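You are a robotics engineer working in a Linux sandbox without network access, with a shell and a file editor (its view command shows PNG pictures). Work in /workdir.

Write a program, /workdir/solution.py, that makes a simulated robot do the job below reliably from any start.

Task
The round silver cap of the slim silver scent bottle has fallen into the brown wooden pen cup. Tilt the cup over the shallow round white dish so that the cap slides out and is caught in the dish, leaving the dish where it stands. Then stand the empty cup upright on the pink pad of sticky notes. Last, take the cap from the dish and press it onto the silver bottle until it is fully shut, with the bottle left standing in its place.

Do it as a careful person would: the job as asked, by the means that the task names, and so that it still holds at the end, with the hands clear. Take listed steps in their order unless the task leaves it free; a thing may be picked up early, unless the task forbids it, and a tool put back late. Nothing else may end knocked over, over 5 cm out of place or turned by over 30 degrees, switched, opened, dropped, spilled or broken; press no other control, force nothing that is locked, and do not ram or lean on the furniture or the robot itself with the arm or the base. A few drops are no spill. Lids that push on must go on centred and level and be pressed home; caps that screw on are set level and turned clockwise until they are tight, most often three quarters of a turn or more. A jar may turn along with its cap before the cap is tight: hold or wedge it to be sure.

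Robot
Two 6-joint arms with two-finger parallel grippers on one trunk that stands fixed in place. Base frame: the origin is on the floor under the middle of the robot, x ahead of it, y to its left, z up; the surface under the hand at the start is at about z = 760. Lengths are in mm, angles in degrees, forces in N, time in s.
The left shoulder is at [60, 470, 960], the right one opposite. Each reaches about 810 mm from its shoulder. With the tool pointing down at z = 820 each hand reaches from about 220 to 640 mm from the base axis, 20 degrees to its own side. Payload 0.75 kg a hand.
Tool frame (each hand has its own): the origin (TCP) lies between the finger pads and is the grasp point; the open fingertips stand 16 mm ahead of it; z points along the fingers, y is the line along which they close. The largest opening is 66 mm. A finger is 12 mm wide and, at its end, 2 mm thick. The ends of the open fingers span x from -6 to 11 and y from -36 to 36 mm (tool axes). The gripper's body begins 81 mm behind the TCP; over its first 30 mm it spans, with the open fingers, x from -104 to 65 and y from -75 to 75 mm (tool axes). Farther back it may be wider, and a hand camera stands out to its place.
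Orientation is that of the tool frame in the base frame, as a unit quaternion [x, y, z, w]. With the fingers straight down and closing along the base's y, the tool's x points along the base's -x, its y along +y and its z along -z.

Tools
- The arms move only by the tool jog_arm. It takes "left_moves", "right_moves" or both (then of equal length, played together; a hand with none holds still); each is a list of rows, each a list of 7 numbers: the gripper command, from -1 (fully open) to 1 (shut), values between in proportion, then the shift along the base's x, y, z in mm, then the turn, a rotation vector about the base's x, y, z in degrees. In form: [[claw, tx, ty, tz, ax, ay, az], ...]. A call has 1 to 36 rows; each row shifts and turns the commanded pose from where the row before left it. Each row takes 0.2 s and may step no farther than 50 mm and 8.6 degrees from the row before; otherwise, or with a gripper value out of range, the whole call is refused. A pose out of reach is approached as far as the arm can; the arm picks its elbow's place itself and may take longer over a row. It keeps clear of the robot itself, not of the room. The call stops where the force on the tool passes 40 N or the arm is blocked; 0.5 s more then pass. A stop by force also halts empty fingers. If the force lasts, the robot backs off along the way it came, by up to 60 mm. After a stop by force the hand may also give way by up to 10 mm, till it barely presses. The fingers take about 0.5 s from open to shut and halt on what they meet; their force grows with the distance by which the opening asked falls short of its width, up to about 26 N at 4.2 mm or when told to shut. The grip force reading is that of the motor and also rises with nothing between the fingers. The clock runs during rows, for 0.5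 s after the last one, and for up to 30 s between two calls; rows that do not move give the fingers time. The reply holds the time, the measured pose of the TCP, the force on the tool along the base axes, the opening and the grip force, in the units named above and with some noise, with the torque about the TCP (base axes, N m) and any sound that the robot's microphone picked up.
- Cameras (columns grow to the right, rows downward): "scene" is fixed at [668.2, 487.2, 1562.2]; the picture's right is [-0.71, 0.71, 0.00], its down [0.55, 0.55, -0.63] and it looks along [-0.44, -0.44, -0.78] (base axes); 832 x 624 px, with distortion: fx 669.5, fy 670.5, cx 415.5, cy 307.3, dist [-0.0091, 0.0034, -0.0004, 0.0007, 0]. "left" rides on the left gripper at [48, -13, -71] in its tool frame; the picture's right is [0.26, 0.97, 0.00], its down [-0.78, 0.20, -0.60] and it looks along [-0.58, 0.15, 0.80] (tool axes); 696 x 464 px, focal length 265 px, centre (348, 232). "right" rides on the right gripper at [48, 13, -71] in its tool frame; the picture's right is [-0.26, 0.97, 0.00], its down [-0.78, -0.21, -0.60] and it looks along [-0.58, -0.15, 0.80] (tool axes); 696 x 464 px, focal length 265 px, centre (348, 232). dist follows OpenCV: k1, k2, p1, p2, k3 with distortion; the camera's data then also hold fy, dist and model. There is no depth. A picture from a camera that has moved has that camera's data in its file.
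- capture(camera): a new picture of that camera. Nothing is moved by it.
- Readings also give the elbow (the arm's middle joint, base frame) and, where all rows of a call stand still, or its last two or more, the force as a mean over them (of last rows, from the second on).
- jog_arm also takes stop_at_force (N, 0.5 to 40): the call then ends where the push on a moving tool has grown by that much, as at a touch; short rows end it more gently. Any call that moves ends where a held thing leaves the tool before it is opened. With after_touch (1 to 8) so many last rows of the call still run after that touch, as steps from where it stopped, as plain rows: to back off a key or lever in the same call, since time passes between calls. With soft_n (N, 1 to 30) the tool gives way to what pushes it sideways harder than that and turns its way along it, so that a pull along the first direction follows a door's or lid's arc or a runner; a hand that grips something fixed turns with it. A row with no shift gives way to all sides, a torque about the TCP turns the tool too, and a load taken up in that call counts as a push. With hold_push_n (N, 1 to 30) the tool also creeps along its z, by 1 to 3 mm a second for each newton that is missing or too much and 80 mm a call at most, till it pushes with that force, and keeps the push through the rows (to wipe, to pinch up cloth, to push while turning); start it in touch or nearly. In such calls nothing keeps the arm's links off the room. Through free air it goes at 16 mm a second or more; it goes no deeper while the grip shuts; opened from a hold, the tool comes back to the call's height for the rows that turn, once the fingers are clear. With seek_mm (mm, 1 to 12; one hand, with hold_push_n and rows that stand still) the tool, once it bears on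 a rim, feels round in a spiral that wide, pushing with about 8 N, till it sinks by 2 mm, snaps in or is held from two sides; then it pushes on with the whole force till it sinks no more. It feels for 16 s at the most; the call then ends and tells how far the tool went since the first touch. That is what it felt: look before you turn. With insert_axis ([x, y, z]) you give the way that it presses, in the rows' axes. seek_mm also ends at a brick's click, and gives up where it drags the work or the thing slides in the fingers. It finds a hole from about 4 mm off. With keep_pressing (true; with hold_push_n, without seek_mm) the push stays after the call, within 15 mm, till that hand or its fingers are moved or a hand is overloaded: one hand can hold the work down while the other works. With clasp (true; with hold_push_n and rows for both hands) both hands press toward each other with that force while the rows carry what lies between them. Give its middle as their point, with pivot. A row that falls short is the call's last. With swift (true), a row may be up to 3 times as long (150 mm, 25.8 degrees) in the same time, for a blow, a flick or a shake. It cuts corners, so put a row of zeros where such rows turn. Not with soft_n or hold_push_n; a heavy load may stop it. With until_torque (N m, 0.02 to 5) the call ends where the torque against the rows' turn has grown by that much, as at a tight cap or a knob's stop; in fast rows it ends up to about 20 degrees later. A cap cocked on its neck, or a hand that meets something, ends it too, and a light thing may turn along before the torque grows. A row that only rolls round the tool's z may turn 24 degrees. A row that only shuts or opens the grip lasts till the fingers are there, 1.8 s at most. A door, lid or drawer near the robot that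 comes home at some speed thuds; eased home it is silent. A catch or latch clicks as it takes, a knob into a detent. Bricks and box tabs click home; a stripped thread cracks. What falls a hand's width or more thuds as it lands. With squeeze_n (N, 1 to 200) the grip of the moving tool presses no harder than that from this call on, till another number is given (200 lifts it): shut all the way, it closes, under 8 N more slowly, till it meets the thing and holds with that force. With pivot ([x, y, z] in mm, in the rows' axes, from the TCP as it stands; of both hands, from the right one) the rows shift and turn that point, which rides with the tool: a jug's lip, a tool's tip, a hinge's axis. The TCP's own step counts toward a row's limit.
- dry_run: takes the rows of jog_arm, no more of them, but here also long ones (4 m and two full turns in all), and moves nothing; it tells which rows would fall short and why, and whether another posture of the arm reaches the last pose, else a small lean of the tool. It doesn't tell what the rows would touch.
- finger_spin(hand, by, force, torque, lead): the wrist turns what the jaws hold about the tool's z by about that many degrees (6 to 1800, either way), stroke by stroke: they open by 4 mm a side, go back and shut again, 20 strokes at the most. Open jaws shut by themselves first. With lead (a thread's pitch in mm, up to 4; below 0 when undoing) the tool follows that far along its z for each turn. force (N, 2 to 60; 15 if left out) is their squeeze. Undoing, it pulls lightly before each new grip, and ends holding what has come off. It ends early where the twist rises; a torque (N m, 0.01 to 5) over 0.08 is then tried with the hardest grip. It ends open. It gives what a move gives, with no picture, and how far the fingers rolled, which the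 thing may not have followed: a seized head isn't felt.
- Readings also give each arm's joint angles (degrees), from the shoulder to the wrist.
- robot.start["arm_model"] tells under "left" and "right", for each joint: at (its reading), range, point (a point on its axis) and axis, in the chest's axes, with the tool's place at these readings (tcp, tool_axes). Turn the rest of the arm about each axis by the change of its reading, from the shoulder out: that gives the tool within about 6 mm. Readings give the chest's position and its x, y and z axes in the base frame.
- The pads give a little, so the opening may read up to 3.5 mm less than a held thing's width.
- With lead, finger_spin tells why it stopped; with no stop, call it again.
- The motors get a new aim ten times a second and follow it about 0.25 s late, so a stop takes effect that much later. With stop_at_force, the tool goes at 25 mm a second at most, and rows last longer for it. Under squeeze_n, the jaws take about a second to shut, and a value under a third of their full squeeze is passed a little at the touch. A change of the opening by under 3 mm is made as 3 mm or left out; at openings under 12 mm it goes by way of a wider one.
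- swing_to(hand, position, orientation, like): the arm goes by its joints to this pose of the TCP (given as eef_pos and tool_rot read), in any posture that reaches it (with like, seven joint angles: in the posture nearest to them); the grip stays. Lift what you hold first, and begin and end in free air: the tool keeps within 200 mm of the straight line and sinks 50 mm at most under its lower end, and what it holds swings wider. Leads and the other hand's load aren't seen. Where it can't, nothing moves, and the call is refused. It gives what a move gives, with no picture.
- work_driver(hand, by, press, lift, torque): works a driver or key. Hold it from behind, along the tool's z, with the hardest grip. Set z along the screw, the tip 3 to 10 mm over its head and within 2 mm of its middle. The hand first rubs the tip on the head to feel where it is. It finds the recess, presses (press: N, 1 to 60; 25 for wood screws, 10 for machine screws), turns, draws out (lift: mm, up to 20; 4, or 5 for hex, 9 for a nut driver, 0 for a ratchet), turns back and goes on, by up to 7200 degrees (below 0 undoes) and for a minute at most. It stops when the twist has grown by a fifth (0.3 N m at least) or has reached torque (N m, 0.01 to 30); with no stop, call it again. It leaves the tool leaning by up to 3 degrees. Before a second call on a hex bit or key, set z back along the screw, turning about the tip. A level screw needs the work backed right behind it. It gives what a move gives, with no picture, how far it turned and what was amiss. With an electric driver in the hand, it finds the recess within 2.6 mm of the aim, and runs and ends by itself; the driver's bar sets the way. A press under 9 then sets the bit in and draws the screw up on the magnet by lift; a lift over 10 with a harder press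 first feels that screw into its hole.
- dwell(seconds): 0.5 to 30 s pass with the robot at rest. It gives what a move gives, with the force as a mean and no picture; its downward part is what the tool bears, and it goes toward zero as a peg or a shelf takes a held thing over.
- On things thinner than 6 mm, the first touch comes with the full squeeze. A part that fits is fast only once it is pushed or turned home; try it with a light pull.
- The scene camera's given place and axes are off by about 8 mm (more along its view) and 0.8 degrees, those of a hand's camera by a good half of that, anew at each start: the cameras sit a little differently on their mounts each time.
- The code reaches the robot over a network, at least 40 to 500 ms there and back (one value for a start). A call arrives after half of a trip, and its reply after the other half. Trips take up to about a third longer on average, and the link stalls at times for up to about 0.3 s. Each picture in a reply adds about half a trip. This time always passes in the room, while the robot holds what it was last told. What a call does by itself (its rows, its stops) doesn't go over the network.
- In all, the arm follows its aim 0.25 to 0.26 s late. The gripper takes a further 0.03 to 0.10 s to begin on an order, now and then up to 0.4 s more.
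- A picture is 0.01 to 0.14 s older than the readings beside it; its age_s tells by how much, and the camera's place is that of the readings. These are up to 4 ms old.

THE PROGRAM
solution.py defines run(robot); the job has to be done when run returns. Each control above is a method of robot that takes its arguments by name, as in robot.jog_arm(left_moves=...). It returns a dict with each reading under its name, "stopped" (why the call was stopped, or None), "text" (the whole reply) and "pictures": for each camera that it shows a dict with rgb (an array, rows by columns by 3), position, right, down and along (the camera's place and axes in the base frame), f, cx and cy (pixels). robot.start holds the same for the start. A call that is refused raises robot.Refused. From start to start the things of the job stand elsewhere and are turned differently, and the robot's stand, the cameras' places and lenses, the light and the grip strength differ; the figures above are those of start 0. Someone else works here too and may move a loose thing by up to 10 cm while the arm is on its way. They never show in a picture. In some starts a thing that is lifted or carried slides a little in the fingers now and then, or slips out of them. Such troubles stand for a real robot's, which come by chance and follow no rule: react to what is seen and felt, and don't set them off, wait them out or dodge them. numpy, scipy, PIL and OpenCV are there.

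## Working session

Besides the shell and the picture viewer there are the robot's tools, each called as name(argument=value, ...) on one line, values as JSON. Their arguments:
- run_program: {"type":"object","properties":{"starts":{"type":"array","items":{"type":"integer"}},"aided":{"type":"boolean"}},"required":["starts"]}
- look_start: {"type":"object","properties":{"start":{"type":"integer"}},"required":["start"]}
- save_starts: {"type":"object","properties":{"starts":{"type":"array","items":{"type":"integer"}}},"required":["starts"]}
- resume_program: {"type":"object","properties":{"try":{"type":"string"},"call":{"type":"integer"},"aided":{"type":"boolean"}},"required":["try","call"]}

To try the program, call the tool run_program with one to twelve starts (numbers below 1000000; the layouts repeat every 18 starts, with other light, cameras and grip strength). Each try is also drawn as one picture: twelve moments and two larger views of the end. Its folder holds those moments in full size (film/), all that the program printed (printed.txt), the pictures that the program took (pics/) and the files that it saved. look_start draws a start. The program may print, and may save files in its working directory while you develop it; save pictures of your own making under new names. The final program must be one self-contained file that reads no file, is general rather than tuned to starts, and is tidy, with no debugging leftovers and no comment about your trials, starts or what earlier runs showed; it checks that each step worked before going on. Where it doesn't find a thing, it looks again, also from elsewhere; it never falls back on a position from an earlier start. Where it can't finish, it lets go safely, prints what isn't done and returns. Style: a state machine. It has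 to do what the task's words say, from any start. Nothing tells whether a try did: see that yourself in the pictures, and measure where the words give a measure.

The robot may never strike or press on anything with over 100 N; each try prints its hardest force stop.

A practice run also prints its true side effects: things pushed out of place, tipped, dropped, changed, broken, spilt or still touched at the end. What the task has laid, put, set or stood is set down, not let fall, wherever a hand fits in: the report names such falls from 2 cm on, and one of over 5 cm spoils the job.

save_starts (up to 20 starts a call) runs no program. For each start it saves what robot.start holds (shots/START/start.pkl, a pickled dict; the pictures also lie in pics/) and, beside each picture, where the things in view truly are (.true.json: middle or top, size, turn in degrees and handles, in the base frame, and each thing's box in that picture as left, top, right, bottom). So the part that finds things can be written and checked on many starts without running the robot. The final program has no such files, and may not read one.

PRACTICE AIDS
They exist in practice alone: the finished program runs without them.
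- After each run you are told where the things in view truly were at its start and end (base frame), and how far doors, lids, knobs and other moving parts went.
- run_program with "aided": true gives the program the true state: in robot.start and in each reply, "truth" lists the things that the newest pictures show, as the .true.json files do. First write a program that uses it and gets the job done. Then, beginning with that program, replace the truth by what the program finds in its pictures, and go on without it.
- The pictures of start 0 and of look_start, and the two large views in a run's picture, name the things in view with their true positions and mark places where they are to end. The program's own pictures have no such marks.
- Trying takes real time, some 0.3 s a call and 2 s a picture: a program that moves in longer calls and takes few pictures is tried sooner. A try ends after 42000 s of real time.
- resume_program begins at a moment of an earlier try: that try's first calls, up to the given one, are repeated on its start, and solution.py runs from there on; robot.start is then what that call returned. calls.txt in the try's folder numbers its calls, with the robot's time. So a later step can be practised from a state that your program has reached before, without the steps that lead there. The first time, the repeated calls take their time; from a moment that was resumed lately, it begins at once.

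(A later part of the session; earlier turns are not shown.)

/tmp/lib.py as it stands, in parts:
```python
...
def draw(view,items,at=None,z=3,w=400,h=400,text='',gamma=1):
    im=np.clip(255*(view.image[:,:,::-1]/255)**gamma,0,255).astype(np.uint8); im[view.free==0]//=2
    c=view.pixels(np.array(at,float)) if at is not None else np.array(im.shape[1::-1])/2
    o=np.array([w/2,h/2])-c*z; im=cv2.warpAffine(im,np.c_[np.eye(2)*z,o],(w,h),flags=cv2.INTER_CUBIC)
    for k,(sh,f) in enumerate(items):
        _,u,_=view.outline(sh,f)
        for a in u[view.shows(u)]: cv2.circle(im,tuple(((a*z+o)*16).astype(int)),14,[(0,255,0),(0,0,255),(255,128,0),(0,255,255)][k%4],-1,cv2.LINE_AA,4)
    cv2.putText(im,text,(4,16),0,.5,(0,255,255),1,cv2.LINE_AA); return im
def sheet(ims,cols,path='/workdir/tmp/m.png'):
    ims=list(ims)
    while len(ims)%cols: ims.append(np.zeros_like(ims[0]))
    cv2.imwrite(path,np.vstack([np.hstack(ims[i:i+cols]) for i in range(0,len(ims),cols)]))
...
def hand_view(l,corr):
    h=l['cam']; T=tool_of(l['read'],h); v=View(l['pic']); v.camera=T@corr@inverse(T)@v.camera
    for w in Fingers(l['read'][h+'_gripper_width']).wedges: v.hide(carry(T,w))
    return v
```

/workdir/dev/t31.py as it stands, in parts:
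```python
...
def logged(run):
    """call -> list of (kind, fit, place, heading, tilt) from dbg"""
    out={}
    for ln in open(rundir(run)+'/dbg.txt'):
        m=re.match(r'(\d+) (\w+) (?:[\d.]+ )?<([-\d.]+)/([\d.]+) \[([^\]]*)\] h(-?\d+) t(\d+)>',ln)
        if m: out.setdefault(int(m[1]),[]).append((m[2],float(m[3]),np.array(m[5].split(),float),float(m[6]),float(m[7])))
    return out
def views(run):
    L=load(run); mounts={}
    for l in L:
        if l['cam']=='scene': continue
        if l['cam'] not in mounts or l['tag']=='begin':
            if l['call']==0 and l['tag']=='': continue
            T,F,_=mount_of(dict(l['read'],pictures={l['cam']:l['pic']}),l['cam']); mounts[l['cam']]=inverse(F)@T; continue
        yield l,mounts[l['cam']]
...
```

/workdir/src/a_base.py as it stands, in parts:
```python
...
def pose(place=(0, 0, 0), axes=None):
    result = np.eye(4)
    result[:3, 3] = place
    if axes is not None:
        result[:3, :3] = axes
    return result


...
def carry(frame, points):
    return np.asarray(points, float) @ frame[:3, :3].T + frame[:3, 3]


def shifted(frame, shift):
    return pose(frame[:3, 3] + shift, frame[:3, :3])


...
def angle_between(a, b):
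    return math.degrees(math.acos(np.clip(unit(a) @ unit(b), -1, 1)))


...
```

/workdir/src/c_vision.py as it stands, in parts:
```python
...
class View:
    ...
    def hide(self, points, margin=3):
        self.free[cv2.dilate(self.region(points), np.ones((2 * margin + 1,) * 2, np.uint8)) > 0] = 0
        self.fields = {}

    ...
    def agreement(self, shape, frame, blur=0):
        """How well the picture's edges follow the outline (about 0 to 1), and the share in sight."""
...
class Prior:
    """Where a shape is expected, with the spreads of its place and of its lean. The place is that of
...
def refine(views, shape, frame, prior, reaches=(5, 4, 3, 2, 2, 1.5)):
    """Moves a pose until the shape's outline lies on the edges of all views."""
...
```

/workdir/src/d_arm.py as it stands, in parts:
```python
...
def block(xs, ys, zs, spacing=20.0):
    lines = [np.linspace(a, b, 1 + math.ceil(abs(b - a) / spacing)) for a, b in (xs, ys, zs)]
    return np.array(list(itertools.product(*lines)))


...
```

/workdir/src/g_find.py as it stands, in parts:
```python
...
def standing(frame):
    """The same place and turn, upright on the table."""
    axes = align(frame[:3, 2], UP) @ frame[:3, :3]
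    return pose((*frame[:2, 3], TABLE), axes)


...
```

```bash
cd /workdir; cat src/g_find.py src/h_table.py src/i_gauge.py
```

```text
# ---------------------------------------------------------------- finding things

GOOD_FIT = {CUP: 0.6, DISH: 0.62, PAD: 0.5, BOTTLE: 0.5, CAP: 0.5, CAPPED: 0.42}
NAMES = {CUP: "cup", DISH: "dish", PAD: "pad", BOTTLE: "bottle", CAP: "cap", CAPPED: "bottle"}
CAP_GLITTER = 0.66


class Sighting:
    """A pose fitted to a picture, how well it fits, and how much of the outline was in sight."""

    def __init__(self, view, shape, frame):
        self.frame = frame
        self.fit, self.share = view.agreement(shape, frame)
        self.merit = self.fit * math.sqrt(self.share)


def standing(frame):
    """The same place and turn, upright on the table."""
    axes = align(frame[:3, 2], UP) @ frame[:3, :3]
    return pose((*frame[:2, 3], TABLE), axes)


def settled(cup):
    """How the cup comes to rest on the table: on its foot, or on its side."""
    if cup[2, 2] > 0.5:
        return standing(cup)
    return pose((*cup[:2, 3], TABLE + 24), aim(heading_of(cup[:3, 2]), LYING_LEAN - 90, 30))


def colour_fits(view, shape, frame):
    """Whether the thing has its own colour, judged against the table round about."""
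    inner = view.region(carry(frame, shape.middle + (shape.hull - shape.middle) * 0.75)) * view.free
    if not inner.any():
        return False
    red, green, blue = (np.median(view.image[inner > 0], 0) + 2) / view.white
    if shape is CUP:
        return red > 1.3 * green and green < 0.55
    if shape is PAD:
        return red > 1.14 * green and blue > 1.05 * green and green > 0.2
    return 0.88 < red / green < 1.2 and 0.88 < blue / green < 1.05 and green > (0.55 if shape is DISH else 0.3)


def turns_of(shape, step=15):
    return [about_z(angle) for angle in range(0, 360 // shape.sides, step)] if isinstance(shape, Prism) else [np.eye(3)]


def search(view, shape, near=None, middle_height=None, turns=None):
    """Sightings of a thing anywhere on the near part of the table, or round a place; best first."""
    level = TABLE + (middle_height or shape.middle[2])
    spacing = 56 if view.fixed else 36
    rows, columns = view.free.shape
    seeds = []
    for pixel in itertools.product(range(spacing // 2, columns, spacing), range(spacing // 2, rows, spacing)):
        place = view.at_height(np.array(pixel), level)
        margin = spacing * min(size(place - view.eye), 1200 if view.fixed else 400) / view.focal[0]
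        if on_work_area(place, margin) and (near is None or size(place[:2] - near[:2]) < 140 + margin):
            seeds += [pose(place - axes @ shape.middle, axes) for axes in turns or turns_of(shape)]
    found = []
    for seed in sweep(view, shape, seeds, spacing // 2 + 3, 200, 1.0):
        middle = carry(seed, shape.middle)
        seed = shifted(seed, view.at_height(view.pixels(middle), level) - middle)
        known = any(size(seed[:2, 3] - sighting.frame[:2, 3]) < 12 for sighting in found)
        if not known and on_work_area(seed[:3, 3]) and colour_fits(view, shape, seed):
            prior = Prior(seed, [12, 12, 3], 0.7) if view.fixed and not turns else Prior(seed, [15, 15, 8], 2.5)
            found.append(Sighting(view, shape, refine([view], shape, seed, prior, (4, 3, 2, 1.5))))
            if len(found) == 12:
                break
    return sorted(found, key=lambda sighting: -sighting.merit)


def on_work_area(place, margin=0.0):
    return 215 - margin < place[0] < 740 + margin and -400 - margin < place[1] < 700 + margin


def track(view, shape, guess, place, tilt, pivot=None, kind=Sighting):
    """The best sighting near a guess that may be off by about place mm and tilt degrees."""
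    if place > 8:
        shifts = [shift for shift in block((-72, 72), (-72, 72), (0, 0), 12) if size(shift) <= 2 * place]
        best = max((track(view, shape, shifted(guess, shift), 6, tilt, pivot, kind) for shift in shifts),
                   key=lambda each: each.merit - 0.002 * size((each.frame - guess)[:3, 3] * [1, 1, 2]))
        return max(best, track(view, shape, best.frame, 4, 2, pivot, kind), key=lambda each: each.merit)
    prior = Prior(guess, place, tilt, pivot)
    middle = prior.centre(shape, guess)
    distance = size(middle - view.eye)
    reach = int(np.clip(2 * place * view.focal[0] / distance, 6, 90))
    depths = np.linspace(-1.5 * place, 1.5 * place, 1 + 2 * int(1.5 * place / (0.03 * distance) + 0.5))
    seeds = [shifted(guess, unit(middle - view.eye) * (depth - depths.mean())) for depth in depths]
    if shape is CUP:
        seeds += [seed @ pose(axes=about_z(angle)) for seed in seeds for angle in (-15, 15)]
    sightings = [kind(view, shape, refine([view], shape, seed, prior))
                 for seed in [guess, *sweep(view, shape, seeds, reach, 4)]]
    return max(sightings, key=lambda each: each.merit - 0.01 * size(prior.misfit(shape, each.frame)) ** 2)


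def could_be_held(shape, frame):
    """Whether a pose in the tool's frame lies between the fingertips, and clear of the palm and the camera."""
    points = carry(inverse(frame), [(3, 0, 8), (0, 0, -72), (48, 0, -71)])
    pinch, palm, camera = shape.distance(points)
    highest = 80 if frame[2, 2] < 0 else 57
    return pinch < 4 and points[0, 2] < highest and min(palm, camera) > 0 and abs(carry(frame, UP * 25)[1]) < 7


def cup_cover(view, frame):
    """The brown that the cup's silhouette takes in, less what is not brown; near 1 at best."""
    return float((view.wood * view.region(carry(frame, CUP.hull), 4)).sum())


class HeldSighting(Sighting):
    """A sighting between the fingers. The cup's colour counts as well as its edges;
    for the cap, the length of the edges that are in sight counts."""

    def __init__(self, view, shape, frame):
        super().__init__(view, shape, frame)
        if shape is CUP:
            cover = cup_cover(view, frame)
            self.merit, self.sure = self.fit * self.share ** 0.1 + 2 * cover, self.fit > 0.5 and self.fit + cover > 1.35
        else:
            in_sight = self.share * len(view.outline(shape, frame)[0])
            self.merit, self.sure = self.fit * math.sqrt(in_sight / 200), self.fit > 0.4


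def best_hold(view, shape, tool, seeds):
    """The best sighting between the fingers that the seeds lead to, or None."""
    for _ in range(2):
        found = [HeldSighting(view, shape, refine([view], shape, seed, Prior(seed, 4, 4))) for seed in seeds]
        found = [each for each in found if each.share > 0.15 and could_be_held(shape, inverse(tool) @ each.frame)]
        found.sort(key=lambda each: 0.02 * abs(carry(inverse(tool) @ each.frame, UP * 25)[1]) - each.merit)
        seeds = [each.frame for each in found[:4]]
    return found[0] if found else None


def slid_seeds(view, tool, shape, guesses):
    """The likeliest poses of a held thing that has slid and turned a little."""
    pinch = carry(tool, [3, 0, 6])
    seeds = [shifted(turned(guess, turn(tool[:3, 1] * angle), pinch), unit(pinch - view.eye) * depth)
             for guess in guesses for angle in range(-42, 43, 7) for depth in range(-12, 13, 4)]
    return [seed for seed in sweep(view, shape, seeds, 55, 200) if could_be_held(shape, inverse(tool) @ seed)][:30]


def swung_cup_seeds(view, tool):
    """The likeliest of all the poses that the cup can have between the fingers."""
    holds = [inverse(pose(np.array([offset, 0, height]) - aim(0, pitch) @ [3, 0, 6], aim(0, pitch)))
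             for pitch in range(-60, 150, 5) for height in range(8, 80, 6) for offset in range(-20, 21, 5)]
    seeds = sorted((tool @ hold for hold in holds if could_be_held(CUP, hold)), key=lambda seed: -cup_cover(view, seed))
    return [refine([view], CUP, seed, Prior(seed, 4, 4), (24, 16, 12, 8)) for seed in seeds[:30]]


def follow_load(arm, view):
    """Measures anew how the held thing sits in the fingers, between which it may have slid and turned."""
    shape, tool, guess = arm.load.shape, arm.tool, arm.held
    if arm.opening < shape.radius:
        raise Setback(f"the {NAMES[shape]} has slipped out of the fingers")
    seen, others = HeldSighting(view, shape, track(view, shape, guess, 2, 3).frame), []
    if seen.fit < arm.load.fit - 0.06:
        guesses = [guess]
        if shape is CAP and seen.fit < GOOD_FIT[CAP]:
            guesses.append(turned(guess, turn(tool[:3, 1] * 180), carry(guess, CAP.middle)))
        others.append(best_hold(view, shape, tool, slid_seeds(view, tool, shape, guesses)))
    if shape is CUP:
        whole = view.with_nothing_hidden()
        others.append(best_hold(whole, CUP, tool, swung_cup_seeds(whole, tool)))
    other = best_of(others)
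    if other and other.merit > seen.merit + 0.03:
        seen = other
    note("load", seen, difference(arm.load.frame, inverse(tool) @ seen.frame), arm.opening)
    if seen.sure and could_be_held(shape, inverse(tool) @ seen.frame):
        arm.load = Load(shape, inverse(tool) @ seen.frame, seen.fit)
    elif shape is CUP:
        raise Setback("the cup is not made out in the fingers")


def resting(frame, dish):
    """The cap raised or lowered until it touches the dish, or the table that the dish stands on."""
    points = carry(inverse(dish) @ frame, CAP.hull)
    radii = np.hypot(points[:, 0], points[:, 1])
    return shifted(frame, UP * (np.where(radii < DISH.radius, DISH.surface(radii), 0) - points[:, 2]).max())


def at_rest(frame, dish):
    """The nearest pose in which the cap stays put: on its side with both ends borne,
    or on one end, leaning inwards if it stands on the dish's slope."""
    middle, axis = carry(frame, CAP.middle), frame[:3, 2]
    inward = (dish[:3, 3] - middle) * [1, 1, 0]
    if abs(axis[2]) > 0.8:
        most = np.interp(size(inward), [8, 18, DISH.radius, DISH.radius + 1], [0, 0.4, 0.4, 0])
        rest = axis[2] * (UP + unit(inward) * np.clip(axis @ unit(inward) / axis[2], 0, most))
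    else:
        level = unit(axis * [1, 1, 0])
        radii = np.array([size(level * end - inward) for end in (-17, 17)])
        foot, top = np.where(radii < DISH.radius, DISH.surface(radii + 2), 0)
        rest = level * 34 + UP * (top - foot)
    return resting(turned(frame, align(axis, rest), middle), dish)


def reversed_cap(frame):
    return turned(frame, turn(frame[:3, 0] * 180), carry(frame, CAP.middle))


def glitter_spot(view, dish, near, within):
    """The place round near where most of a cap-sized patch glitters, and that share of the patch."""
    level = dish[2, 3] + 21
    steps = np.arange(-within, within + 1, 2.0)
    places = np.array([(near[0] + x, near[1] + y, level) for x in steps for y in steps if math.hypot(x, y) <= within])
    places = places[view.depths(places) > 40]
    places = places[view.shows(view.pixels(places))]
    if not len(places):
        return near, 0.0
    scale = view.focal[0] / view.depths(places).mean()
    columns, rows = view.pixels(places).round().astype(int).T
    core, wide = (cv2.GaussianBlur(view.glitter * view.free, (0, 0), width * scale)[rows, columns] for width in (5, 10))
    best = np.argmax(core + wide)
    return places[best], float(core[best])


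def cap_cover(view, frame):
    """The glitter that the cap's silhouette takes in, less the smooth ground; near 1 at best.
    Its flat foot does not glitter, and is not expected to."""
    rings = carry(frame, CAP.hull).reshape(len(CAP.profile), -1, 3)
    inside = np.max([view.region(np.vstack(pair)) for pair in zip(rings, rings[1:])], 0) * view.free > 0
    gains = 2 * view.glitter[inside] - 1
    if carry(inverse(frame), view.eye)[2] < 0:
        gains = np.where(view.region(rings[0])[inside], np.maximum(gains, 0.4), gains)
    return float(gains.sum() * (view.depths(rings[3]).mean() / view.focal[0]) ** 2 / 760)


class GlitteringSighting(Sighting):
    """A sighting of the cap against smooth ground, where the glitter counts as well as the edges."""

    def __init__(self, view, shape, frame):
        super().__init__(view, shape, frame)
        self.merit += cap_cover(view, frame)


def search_cap(view, dish, spot):
    """The best sighting of the cap at a spot, among the ways in which it can rest there."""
    reach = int(9 * view.focal[0] / view.depths(spot))

    def lowered(frame, depth=0.0):
        middle, rest = carry(frame, CAP.middle), at_rest(frame, dish)
        place = view.at_height(view.pixels(middle), carry(rest, CAP.middle)[2] + depth)
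        return pose(place - rest[:3, :3] @ CAP.middle, rest[:3, :3])

    def fitted(seed):
        seen = GlitteringSighting(view, CAP, refine([view], CAP, seed, Prior(seed, [6, 6, 3], 7)))
        unrest = angle_between(seen.frame[:3, 2], at_rest(seen.frame, dish)[:3, 2])
        seen.merit -= 0.015 * max(0.0, unrest - 10) + 0.07 * (abs(seen.frame[2, 2]) > 0.8)
        return seen

    lies = [aim(heading, 0) for heading in range(0, 360, 10)]
    lies += [aim(heading_of(dish[:3, 3] - spot), pitch) for pitch in (-90, -73, 90, 107)]
    seeds = [lowered(pose(spot - axes @ CAP.middle, axes), depth) for axes in lies for depth in (-4, 0, 4)]
    seeds = sorted(sweep(view, CAP, seeds, reach, 200, 1.2),
                   key=lambda seed: -view.agreement(CAP, seed)[0] - cap_cover(view, seed))[:20]
    seeds += [lowered(reversed_cap(seed)) for seed in seeds[:8]]
    found = sorted(map(fitted, seeds), key=lambda each: -each.merit)
    return best_of(found + [fitted(lowered(each.frame, depth)) for each in found[:3] for depth in (-5, 0, 5)])


# ---------------------------------------------------------------- what stands where

class Layout:
    """The places of the things that are not in a hand. The scene camera sees them all with much
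    the same error, which is learnt whenever a hand camera measures one of them from close by."""
    CUP_LYING = [aim(heading, LYING_LEAN - 90, roll) for heading in range(0, 360, 15) for roll in (0, 30)]

    def __init__(self, rig):
        self.rig = rig
        self.places, self.doubted = {}, set()
        self.error, self.farthest = np.zeros(3), 400.0

    def __getitem__(self, shape):
        if shape not in self.places:
            raise Setback(f"the {NAMES[shape]} has not been found")
        return self.places[shape]

    def room(self, balls=(), without=None):
        self.farthest = max([self.farthest, *(frame[0, 3] for frame in self.places.values())])
        return Room({shape: frame for shape, frame in self.places.items() if shape is not without},
                    self.farthest + 90, balls)

    def room_for(self, arm):
        other = self.rig.other(arm)
        return self.room(other.balls(other.joints))

    def correct(self, shift):
        self.error += shift
        self.places = {each: shifted(place, shift) for each, place in self.places.items()}

    def measured(self, shape, frame):
        """Takes in a close measurement of a thing that has not moved."""
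        self.correct((frame[:3, 3] - self.places[shape][:3, 3]) * [1, 1, 0])

    def miss(self, shape):
        """Notes that a thing was not seen in its place, and gives the setback to raise."""
        self.doubted.add(shape)
        return Setback(f"the {NAMES[shape]} is not where it was")

    def scene(self):
        """A picture of the scene camera with the arms, and what they hold, masked out."""
        view = View(self.rig.picture("scene"))
        view.camera = shifted(view.camera, self.error)
        for arm in self.rig.arms:
            for part in arm.parts():
                view.hide(part, 8)
        return view

    def find(self, view, shape, near=None):
        """Looks for a thing and notes its place. Gives whether it was found.
        A poorer fit will do if it is about where the thing was before."""
        sightings = search(view, shape, near)
        note("find", NAMES[shape], *sightings[:2])
        again = sightings and near is not None and size(sightings[0].frame[:2, 3] - near[:2]) < 50
        if sightings and sightings[0].merit > GOOD_FIT[shape] - 0.12 * again:
            self.places[shape] = standing(sightings[0].frame)
            return True
        if shape is CUP:
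            sightings = search(view, CUP, near, 29.0, self.CUP_LYING)
            if sightings and sightings[0].merit > GOOD_FIT[CUP] - 0.1:
                self.places[CUP] = sightings[0].frame
                return True
        return False

    def recheck(self, view):
        """Follows things that were moved, and gives them."""
        moved = []
        for shape, before in list(self.places.items()):
            if view.agreement(shape, before)[1] < 0.5:
                continue
            seen = track(view, shape, before, 5, 0.7)
            if seen.fit > GOOD_FIT[shape] - 0.1 and size(seen.frame[:2, 3] - before[:2, 3]) < 14:
                continue
            if self.find(view, shape, before[:3, 3]) and size(self.places[shape][:2, 3] - before[:2, 3]) > 10:
                moved.append(shape)
        note("moved", [NAMES[shape] for shape in moved])
        return moved

    def strays(self, view, before):
        """Places that glitter now and did not before, away from the known things; likeliest first."""
        for shape, frame in self.places.items():
            view.hide(carry(frame, shape.hull), 3)
        gain = cv2.GaussianBlur((view.glitter - before.glitter) * view.free * before.free, (0, 0), 5)
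        places = []
        while len(places) < 3:
            _, height, _, spot = cv2.minMaxLoc(gain)
            if height < 0.35:
                break
            cv2.circle(gain, spot, 30, 0.0, -1)
            place = view.at_height(np.array(spot), TABLE + 13)
            if on_work_area(place):
                places.append(place)
                note("stray", place, height)
        return places


# ---------------------------------------------------------------- the cap over the bottle

class Gauge:
    """Keeps track of the bottle as the hand that holds the cap has to aim at it. That hand's camera
    measures well across its line of sight; the other hand's camera, once posted, supplies the depth."""
    LEAST_FIT = 0.42

    def __init__(self, holder, bottle, heading):
        self.holder, self.bottle, self.heading = holder, bottle, heading
        self.watcher = self.watched = None

    @property
    def foot(self):
        """Where the cap's foot is from the top of the bottle's neck."""
        return self.holder.held[:3, 3] - carry(self.bottle, UP * NECK)

    def target(self, height, lean=HOOKING_LEAN):
        return on_bottle(self.holder.load, self.bottle, self.heading, height, lean)

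    def within_reach(self):
        arm = self.holder
        return bool(arm.trace([self.target(28), *cap_hooking(arm.load, self.bottle, self.heading)], arm.joints, -4))

    def post(self, watcher):
        seen = track(watcher.look(), BOTTLE, standing(self.bottle), 19, 3.5)
        note("post", seen)
        if seen.fit > self.LEAST_FIT:
            self.watcher, self.watched = watcher, seen.frame

    def measure(self, doubt):
        """Measures the cap and the bottle in one picture, so that the camera's error drops out.
        Gives whether the bottle was seen."""
        view = self.holder.look()
        follow_load(self.holder, view)
        view.hide(carry(self.holder.held, CAP.hull), 2)
        seen = track(view, BOTTLE, self.bottle, doubt, 1 + doubt / 12, pivot=UP * NECK)
        if seen.fit < 0.6 and doubt < 12:
            wider = track(view, BOTTLE, self.bottle, 12, 2, pivot=UP * NECK)
            seen = wider if wider.merit > seen.merit + 0.08 else seen
        if seen.fit < self.LEAST_FIT + 0.1 * (doubt > 20) or seen.share < 0.15:
            note("bottle", seen)
            return False
        self.bottle = seen.frame
        note("bottle", seen, self.foot)
        if self.watcher:
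            self.cross_check(unit((self.bottle[:3, 3] - view.eye) * [1, 1, 0]))
        return True

    def across(self):
        """The motion that takes what the holder sees to what the watcher sees."""
        rotation = align(self.bottle[:3, 2], self.watched[:3, 2])
        return pose(carry(self.watched, UP * NECK), rotation) @ pose(-carry(self.bottle, UP * NECK))

    def cross_check(self, depth):
        view = self.watcher.look()
        fingers = [carry(self.across() @ self.holder.tool, wedge) for wedge in Fingers(self.holder.opening).wedges]
        view.hide(min(fingers, key=lambda wedge: view.depths(wedge[0])), 2)
        cap = track(view, CAP, self.across() @ self.holder.held, 2.5, 2, pivot=np.zeros(3))
        view.hide(carry(cap.frame, CAP.hull), 2)
        bottle = track(view, BOTTLE, self.watched, 2, 1, pivot=UP * NECK)
        if cap.fit > 0.3 and bottle.fit > self.LEAST_FIT:
            self.watched = bottle.frame
            sideways = unit(np.cross(bottle.frame[:3, 3] - view.eye, UP))
            error = ((self.across() @ self.holder.held) - cap.frame)[:3, 3] @ sideways / (depth @ sideways)
            self.bottle = shifted(self.bottle, depth * np.clip(error, -4, 4))
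            note("cross", cap, bottle, error, self.foot)
```

```bash
cd /workdir; cat src/f_plans.py | sed -n 170,355p
```

```text
    """A pose, higher than any of the things, from which the hand's camera sees the table round a place."""
    radial = arm.radial(place)
    frames = (pose(place + about_z(radial) @ [-back, 0, 200], aim(radial, 80)) for back in (170, 220, 270))
    return next(filter(None, (feasible(arm, room, [frame], 66, least=5) for frame in frames)), None)


def cap_hold(heading, pitch, roll, depth=8.0):
    """The tool's pose in the frame of the cap that it holds."""
    axes = aim(heading, pitch, roll)
    return pose(UP * 24 - axes @ [3, 0, depth], axes)


def cap_approach(grasp):
    return [shifted(grasp, -grasp[:3, 2] * back) for back in (60, 35, 18, 8, 0)]


def cap_grasps(arm, room, cap, pitch, roll, least=-0.5):
    """Grasps from which the upright cap would be held at this pitch and roll of the tool."""
    for heading in range(0, 360, 10):
        if (cap @ cap_hold(heading, pitch, roll))[2, 2] > -0.55:
            continue
        for opening, depth, cost in ((42, 8, 0), (35, 8, 2), (35, 11, 5)):
            grasp = cap @ cap_hold(heading, pitch, roll, depth)
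            move = feasible(arm, room, cap_approach(grasp), opening, least=least)
            if move:
                move.opening = opening
                move.merit -= cost + 12 * abs(grasp[2, 1])
                yield move
                break


def on_bottle(load, bottle, heading, height, lean=0.0):
    """The tool's pose, of the given heading, at which the held cap's foot is at a height over the bottle's neck
    and the cap leans away from the hand. A leaning cap comes down aslant, so that its rim hooks over the neck."""
    axes = leaning(load, bottle, heading, lean)
    ahead, left, _ = about_z(heading).T
    foot = carry(bottle, UP * (NECK + height)) + (ahead + 0.25 * left) * SLANT * height * lean / HOOKING_LEAN
    return pose(foot - axes @ load.frame[:3, 3], axes)


def cap_descent(arm, load, bottle, heading):
    """Poses from beside the bottle, where the camera sees it past the cap, to over its nozzle."""
    over = on_bottle(load, bottle, heading, 24, HOOKING_LEAN)
    beside = pose(carry(bottle, UP * 110) - over[:3, :3] @ [15, 42 * arm.sign, 85], over[:3, :3])
    nearer = shifted(over, (beside - over)[:3, 3] * [0.45, 0.45, 0])
    return [beside, nearer, over]


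def cap_hooking(load, bottle, heading):
    """Poses from the leaning cap over the neck to the level cap on it."""
    return [on_bottle(load, bottle, heading, -8, lean) for lean in (HOOKING_LEAN, 8, 0)]


def cap_fitting(arm, room, load, bottle):
    """How to hook the held cap over the bottle's neck, level it and draw the hand away."""
    if load.frame[0, 2] > -0.35 or load.frame[2, 2] > 0.25:
        return None
    moves = []
    for heading in arm.radial(bottle[:3, 3]) + np.arange(0, 360, 12):
        frames = cap_descent(arm, load, bottle, heading) + cap_hooking(load, bottle, heading)
        move = feasible(arm, room, frames, 40, touching=[BOTTLE], least=3)
        away = move and arm.trace(cap_approach(move.end)[::-1], move.path[-1], 4)
        if away and room.clearance(arm, away, touching=[BOTTLE]) > 0:
            move.heading = heading
            moves.append(move)
    return best_of(moves)


def cap_holds(arm, room, bottle):
    """The pitches at which an arm could hold the cap and put it on the bottle, with their merits."""
    fittings = {pitch: cap_fitting(arm, room, Load(CAP, inverse(cap_hold(0, pitch, 0))), bottle) for pitch in CAP_HOLDS}
    return {pitch: fitting.merit - CAP_HOLDS[pitch] for pitch, fitting in fittings.items() if fitting}


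def cap_plan(arm, room, cap, holds):
    """The best grasp of the cap in one of the holds."""
    plans = []
    for pitch, merit in holds.items():
        grasp = best_of(cap_grasps(arm, room, cap, pitch, 0))
        if grasp:
            grasp.merit += merit
            plans.append(grasp)
    return best_of(plans)


def in_dish(axes, dish):
    return resting(pose(dish[:3, 3] - axes @ CAP.middle, axes), dish)


def laid(load, dish, axes, axis):
    """The tool's pose, turned as little from axes as need be, at which the held cap
    points along an axis and touches the middle of the dish."""
    axes = align(axes @ load.frame[:3, 2], axis) @ axes
    return in_dish(axes @ load.frame[:3, :3], dish) @ inverse(load.frame)


def handiness(arms, room, dish, bottle):
    """For each of CAP_RESTS, how well a cap that rests so in the middle of the dish
    can be got to the bottle, if need be by way of other rests. A rest near a handy one is a step on the way."""
    caps = [in_dish(align(UP, axis), dish) for axis in CAP_RESTS]
    holds = {arm: cap_holds(arm, room, bottle) for arm in arms}
    plans = [best_of(cap_plan(arm, room, cap, holds[arm]) for arm in arms) for cap in caps]
    merits = np.array([plan.merit if plan else -150.0 for plan in plans])
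    links = [np.array([any(cap_grasps(arm, room, cap, *hold, 0.5)) for cap in caps])
             for arm in arms for hold in TURNING_HOLDS]
    for link in links * 3:
        merits[link] = np.maximum(merits[link], merits.max(where=link, initial=-150) - 50)
    apart = np.array([[angle_between(one, other) for one in CAP_RESTS[:-1]] for other in CAP_RESTS[:-1]])
    lying = np.maximum(merits[:-1], (merits[:-1] - 70 - 0.5 * apart).max(1))
    return np.r_[(np.roll(lying, 1) + 2 * lying + np.roll(lying, -1)) / 4, merits[-1] - 8]


def laying_ways(load, rest):
    """The tool's axes from which the held cap comes to rest along a given axis, each with its cost."""
    if rest[2] > 0.5:
        yield from ((about_z(heading) @ align(load.frame[:3, 2], UP), 0) for heading in range(0, 360, 15))
        return
    for dip, roll in itertools.product((0, 15, 30, -15, -30), (0, 20, -20)):
        axis = aim(heading_of(rest), dip)[:, 2]
        axes = align(load.frame[:3, 2], axis)
        steepest = align(np.cross(axis, axes[:, 2]), np.cross(axis, -UP)) @ axes
        yield turn(axis * roll) @ steepest, 0.3 * abs(dip) + 0.25 * abs(roll)


def cap_laying(arm, room, load, dish, handy):
    """How to put the held cap down in the dish so that it rests as handily as it can."""
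    best = None
    for rest in np.argsort(-handy):
        for axes, cost in laying_ways(load, CAP_RESTS[rest]):
            if best and best.merit > handy[rest] - cost + 25:
                continue
            down = in_dish(axes @ load.frame[:3, :3], dish) @ inverse(load.frame)
            move = feasible(arm, room, [shifted(down, UP * rise) for rise in (45, 20, 1)], 36, least=-0.5)
            if move and arm.trace(cap_approach(down)[::-1], move.path[-1], 4):
                move.rest, move.axis = rest, axes @ load.frame[:3, 2]
                move.merit += handy[rest] - cost
                best = best_of([best, move])
    return best


def cap_turning(arm, room, cap, dish, handy):
    """The best grasp of a cap that lies awkwardly, from which it can be put down better."""
    plans = []
    for hold in TURNING_HOLDS:
        grasps = (best_of(cap_grasps(arm, room, cap, *hold, least)) for least in (-0.5, -3, -6))
        grasp = next(filter(None, grasps), None)
        laying = grasp and cap_laying(arm, room, Load(CAP, inverse(grasp.end) @ cap), dish, handy)
        if laying:
            grasp.merit += laying.merit + 8 * min(0.0, grasp.spare)
            plans.append(grasp)
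    return best_of(plans)


def watch_post(arm, room, bottle, across):
    """A pose from which the free hand's camera sees the bottle, looking across the given heading."""
    moves = []
    for swing, pitch, distance in itertools.product(range(-45, 46, 15), (40, 48, 56), (165, 195, 235)):
        axes = aim(arm.radial(bottle[:3, 3]) + swing, pitch)
        sight = axes @ unit(np.array([-0.5, -0.15 * arm.sign, 0.85]))
        frame = pose(carry(bottle, UP * NECK) - sight * distance - axes @ [48, 13 * arm.sign, -71], axes)
        apart = abs(wrap(heading_of(sight) - across))
        move = 50 < apart < 135 and feasible(arm, room, [frame], 66, least=5)
        if move:
            move.merit -= 0.2 * distance + 0.2 * abs(apart - 95) + 0.5 * pitch
            moves.append(move)
    return best_of(moves)


def over_cap(bottle, axes, height):
    """The tool's pose at which the shut fingertips are at a height over the middle of the cap on the bottle."""
    return pose(carry(bottle, UP * (CAPPED.height + height)) - axes @ [4.5, 0, 16], axes)


def cap_press(arm, room, bottle):
    """How to come down on the cap with the shut fingertips, as steeply as the arm can."""
    moves = []
    for pitch in (86, 78, 70, 62, 54):
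        axes = aim(arm.radial(bottle[:3, 3]), pitch)
        frames = [over_cap(bottle, axes, height) for height in (40, 20, 0, -30)]
        move = feasible(arm, room, frames, 0, touching=[CAPPED], least=3)
        if move:
            move.merit += 0.3 * pitch
            moves.append(move)
    return best_of(moves)
```

```bash
cd /workdir/dev; cat t85.py; cat t86.py; python3 t85.py 47_203 175 177 179 181 195 2>&1 | tail
```

```text
from t31 import *
run=sys.argv[1]; calls=eval('['+sys.argv[2]+']'); lg=logged(run); ims=[]
for l,m in views(run):
    if l['call'] in calls:
        v=hand_view(l,m); items=[(BOTTLE,pose(p,aim(hd,t-90))) for k,fit,p,hd,t in lg.get(l['call'],[]) if k in('bottle','post')]
        v.free[:]=1; ims.append(draw(v,items,None,1,696,464,f"{run} {l['call']} grain {v.grain:.1f}"))
for l in load(run):
    if l['call'] in calls and l['cam']=='scene':
        v=View(l['pic']); b=[t for t in l['truth'] if t['name']==NAMES['bottle']][0]
        ims.append(draw(v,[],b['centre'],3.5,696,464,f"scene grain {v.grain:.1f}"))
sheet(ims,2)
from t31 import *
run='46_203'; lg=logged(run)
for l,m in views(run):
    if l['call'] in (130,141):
        v=hand_view(l,m); k,fit,p,hd,t=lg[l['call']][0]; cap=pose(p,aim(hd,t-90)); v.hide(carry(cap,CAP.hull),2)
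        T=tool_of(l['read'],'right'); g=carry(T,[15,42,85]); g[2]=TABLE
        t0=time.time(); s=track(v,BOTTLE,pose(g),33,1+33/12,pivot=UP*NECK); print(g,s.fit,s.share,s.frame[:3,3],time.time()-t0)
```

```bash
cd /workdir/dev; python3 t85.py 47_203 175,177,179,195 2>&1 | tail
```

```text
(no output)
```

View /workdir/tmp/m.png

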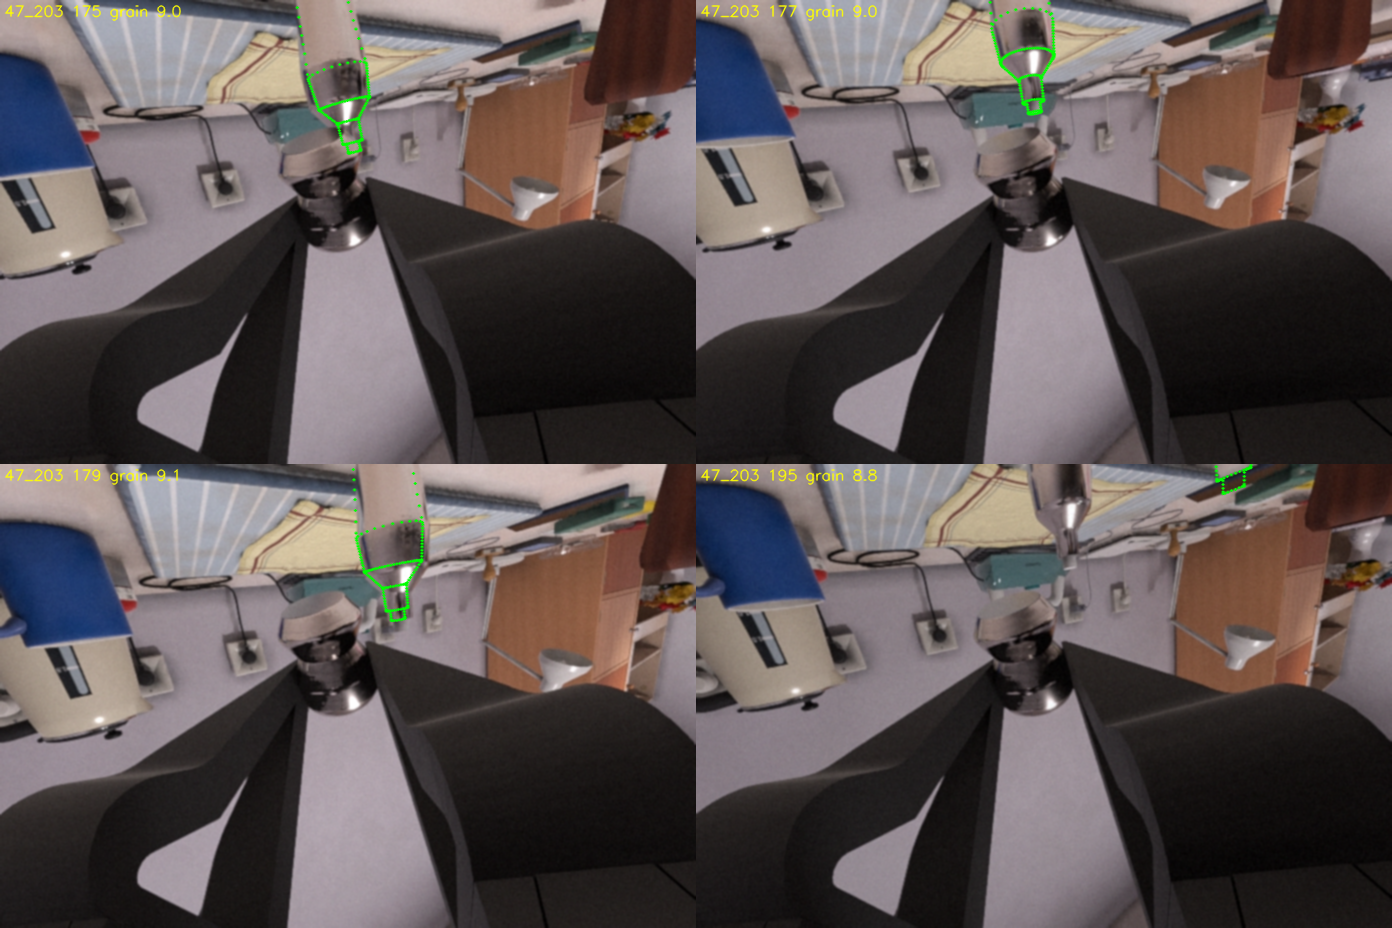

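```bash
cd /workdir/dev; cat t31.py; cat lib.py | head -120
```

```text
from lib import *
import re
def logged(run):
    """call -> list of (kind, fit, place, heading, tilt) from dbg"""
    out={}
    for ln in open(rundir(run)+'/dbg.txt'):
        m=re.match(r'(\d+) (\w+) (?:[\d.]+ )?<([-\d.]+)/([\d.]+) \[([^\]]*)\] h(-?\d+) t(\d+)>',ln)
        if m: out.setdefault(int(m[1]),[]).append((m[2],float(m[3]),np.array(m[5].split(),float),float(m[6]),float(m[7])))
    return out
def views(run):
    L=load(run); mounts={}
    for l in L:
        if l['cam']=='scene': continue
        if l['cam'] not in mounts or l['tag']=='begin':
            if l['call']==0 and l['tag']=='': continue
            T,F,_=mount_of(dict(l['read'],pictures={l['cam']:l['pic']}),l['cam']); mounts[l['cam']]=inverse(F)@T; continue
        yield l,mounts[l['cam']]
if __name__=='__main__':
    ims=[]
    for run,calls in (('36_2',(68,94,141,196,201,236,242)),('36_6',None),('36_0',None),('36_8',None)):
        lg=logged(run); k=0
        for l,m in views(run):
            e=[x for x in lg.get(l['call'],[]) if x[0] in('cap','load')]
            if not e or (calls and l['call'] not in calls): continue
            if not calls and l['tag'] not in('take_cap',): continue
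            k+=1
            if not calls and k not in(1,4,5): continue
            v=hand_view(l,m); _,fit,p,h,t=e[0]; f=pose(p,aim(h,t-90)); f=refine([v],CAP,f,Prior(f,1,1),(1.5,1.5))
            c=carry(f,CAP.middle); z=v.depths(c)/265*8
            ims.append(draw(v,[(CAP,f)],c,z,400,400,f"{run} {l['call']} {v.agreement(CAP,f)[0]:.2f}"))
    sheet(ims,4)
import sys,glob,pickle,json,types,time,os
import numpy as np, cv2
np.set_printoptions(suppress=True,linewidth=200,precision=2)
def source(): return ''.join(open(f).read() for f in sorted(glob.glob('/workdir/src/[a-z]_*.py')))
S=types.ModuleType('S'); exec(compile(source(),'src','exec'),S.__dict__); S.note=lambda *a:None
globals().update({k:v for k,v in S.__dict__.items() if not k.startswith('__')})
def rundir(run):
    r,_,s=str(run).partition('_'); return glob.glob(f'/workdir/runs/{int(r):03d}_'+(f'start{s}' if s else '*'))[0]
from spy import Spy,read_log
def load(run):
    d=rundir(run)
    return read_log(d+'/log.pks') if os.path.exists(d+'/log.pks') else pickle.load(open(d+'/log.pkl','rb'))
def shot(s):
    d=pickle.load(open(f'/workdir/shots/{s}/start.pkl','rb'))
    return d,{t['name']:t for c in('left','right','scene') for t in json.load(open(f'/workdir/shots/{s}/pics/000_{c}.true.json'))['things']}
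S_NAMES=S.NAMES if hasattr(S,'NAMES') else None
NAMES=dict(cup='wooden pen cup',dish='trinket dish',pad='sticky notes',bottle='silver scent bottle',cap='silver bottle cap')
def tpose(t): return pose([*t['centre'][:2],t['foot_top_z'][0]],about_z(t['yaw']))
def draw(view,items,at=None,z=3,w=400,h=400,text='',gamma=1):
    im=np.clip(255*(view.image[:,:,::-1]/255)**gamma,0,255).astype(np.uint8); im[view.free==0]//=2
    c=view.pixels(np.array(at,float)) if at is not None else np.array(im.shape[1::-1])/2
    o=np.array([w/2,h/2])-c*z; im=cv2.warpAffine(im,np.c_[np.eye(2)*z,o],(w,h),flags=cv2.INTER_CUBIC)
    for k,(sh,f) in enumerate(items):
        _,u,_=view.outline(sh,f)
        for a in u[view.shows(u)]: cv2.circle(im,tuple(((a*z+o)*16).astype(int)),14,[(0,255,0),(0,0,255),(255,128,0),(0,255,255)][k%4],-1,cv2.LINE_AA,4)
    cv2.putText(im,text,(4,16),0,.5,(0,255,255),1,cv2.LINE_AA); return im
def sheet(ims,cols,path='/workdir/tmp/m.png'):
    ims=list(ims)
    while len(ims)%cols: ims.append(np.zeros_like(ims[0]))
    cv2.imwrite(path,np.vstack([np.hstack(ims[i:i+cols]) for i in range(0,len(ims),cols)]))
def tool_of(read,h): return pose(read[h+'_eef_pos'],Rotation.from_quat(read[h+'_tool_rot']).as_matrix())
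def mount_of(start,h):
    v=View(start['pictures'][h]); T=tool_of(start,h); F=Fingers(start[h+'_gripper_width'])
    pr=Prior(T,5,.5); best=None
    for c in sweep(v,F,[shifted(T,d*unit(T[:3,3]-v.eye)) for d in(-10,-6,-3,0,3,6,10)],35,3):
        c=refine([v],F,c,pr); a=v.agreement(F,c)[0]
        if best is None or a>best[0]: best=(a,c)
    return T,best[1],best[0]
def hand_view(l,corr):
    h=l['cam']; T=tool_of(l['read'],h); v=View(l['pic']); v.camera=T@corr@inverse(T)@v.camera
    for w in Fingers(l['read'][h+'_gripper_width']).wedges: v.hide(carry(T,w))
    return v
```

```bash
cd /workdir/dev; cat > t87.py <<'E'
from t31 import *
run=sys.argv[1]; calls=eval('['+sys.argv[2]+']'); lg=logged(run); ims=[]
for l,m in views(run):
    if l['call'] in calls:
        v=hand_view(l,m); e=lg[l['call']]
        k,fit,p,hd,t=[x for x in e if x[0]=='load'][0]; cap=pose(p,aim(hd,t-90)); v.hide(carry(cap,CAP.hull),2)
        k,fit,p,hd,t=[x for x in e if x[0]=='bottle'][0]; b=pose(p,aim(hd,t-90))
        # true place relative to the cap
        tr={t['name']:t for t in l['truth']}
        best=[]
        for sh in block((-24,24),(-24,24),(-12,12),8):
            g=shifted(standing(b),sh+UP*(b[2,3]-TABLE)); f=refine([v],BOTTLE,g,Prior(g,6,3,UP*NECK)); a=v.agreement(BOTTLE,f); best.append((a[0]*a[1]**.5,a,f))
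        best.sort(key=lambda x:-x[0]); f=best[0][2]
        print(l['call'],'logged',fit,carry(b,UP*NECK)-cap[:3,3],'best',best[0][1],carry(f,UP*NECK)-cap[:3,3],angle_between(f[:3,2],UP))
        c=carry(b,UP*90)
        ims+= [draw(v,[],c,3.5,460,500,str(l['call'])),draw(v,[(BOTTLE,b)],c,3.5,460,500,f'{fit}'),draw(v,[(BOTTLE,f)],c,3.5,460,500,f'{best[0][1][0]:.2f}')]
sheet(ims,3)
E
python3 t87.py 47_203 175,179,193
```

```text
175 logged 0.4 [82.24 59.56  6.03] best (0.4530128815231099, 0.6225490196078431) [89.93 57.41  2.01] 4.73511239404206
179 logged 0.34 [60.7  71.15 11.06] best (0.574712538040543, 0.8333333333333334) [46.25 61.94 16.15] 4.988191127261409
193 logged 0.33 [78.74 74.56  2.96] best (0.2988300300220515, 0.8431372549019608) [80.45 83.75  5.79] 1.4952578345423226
```

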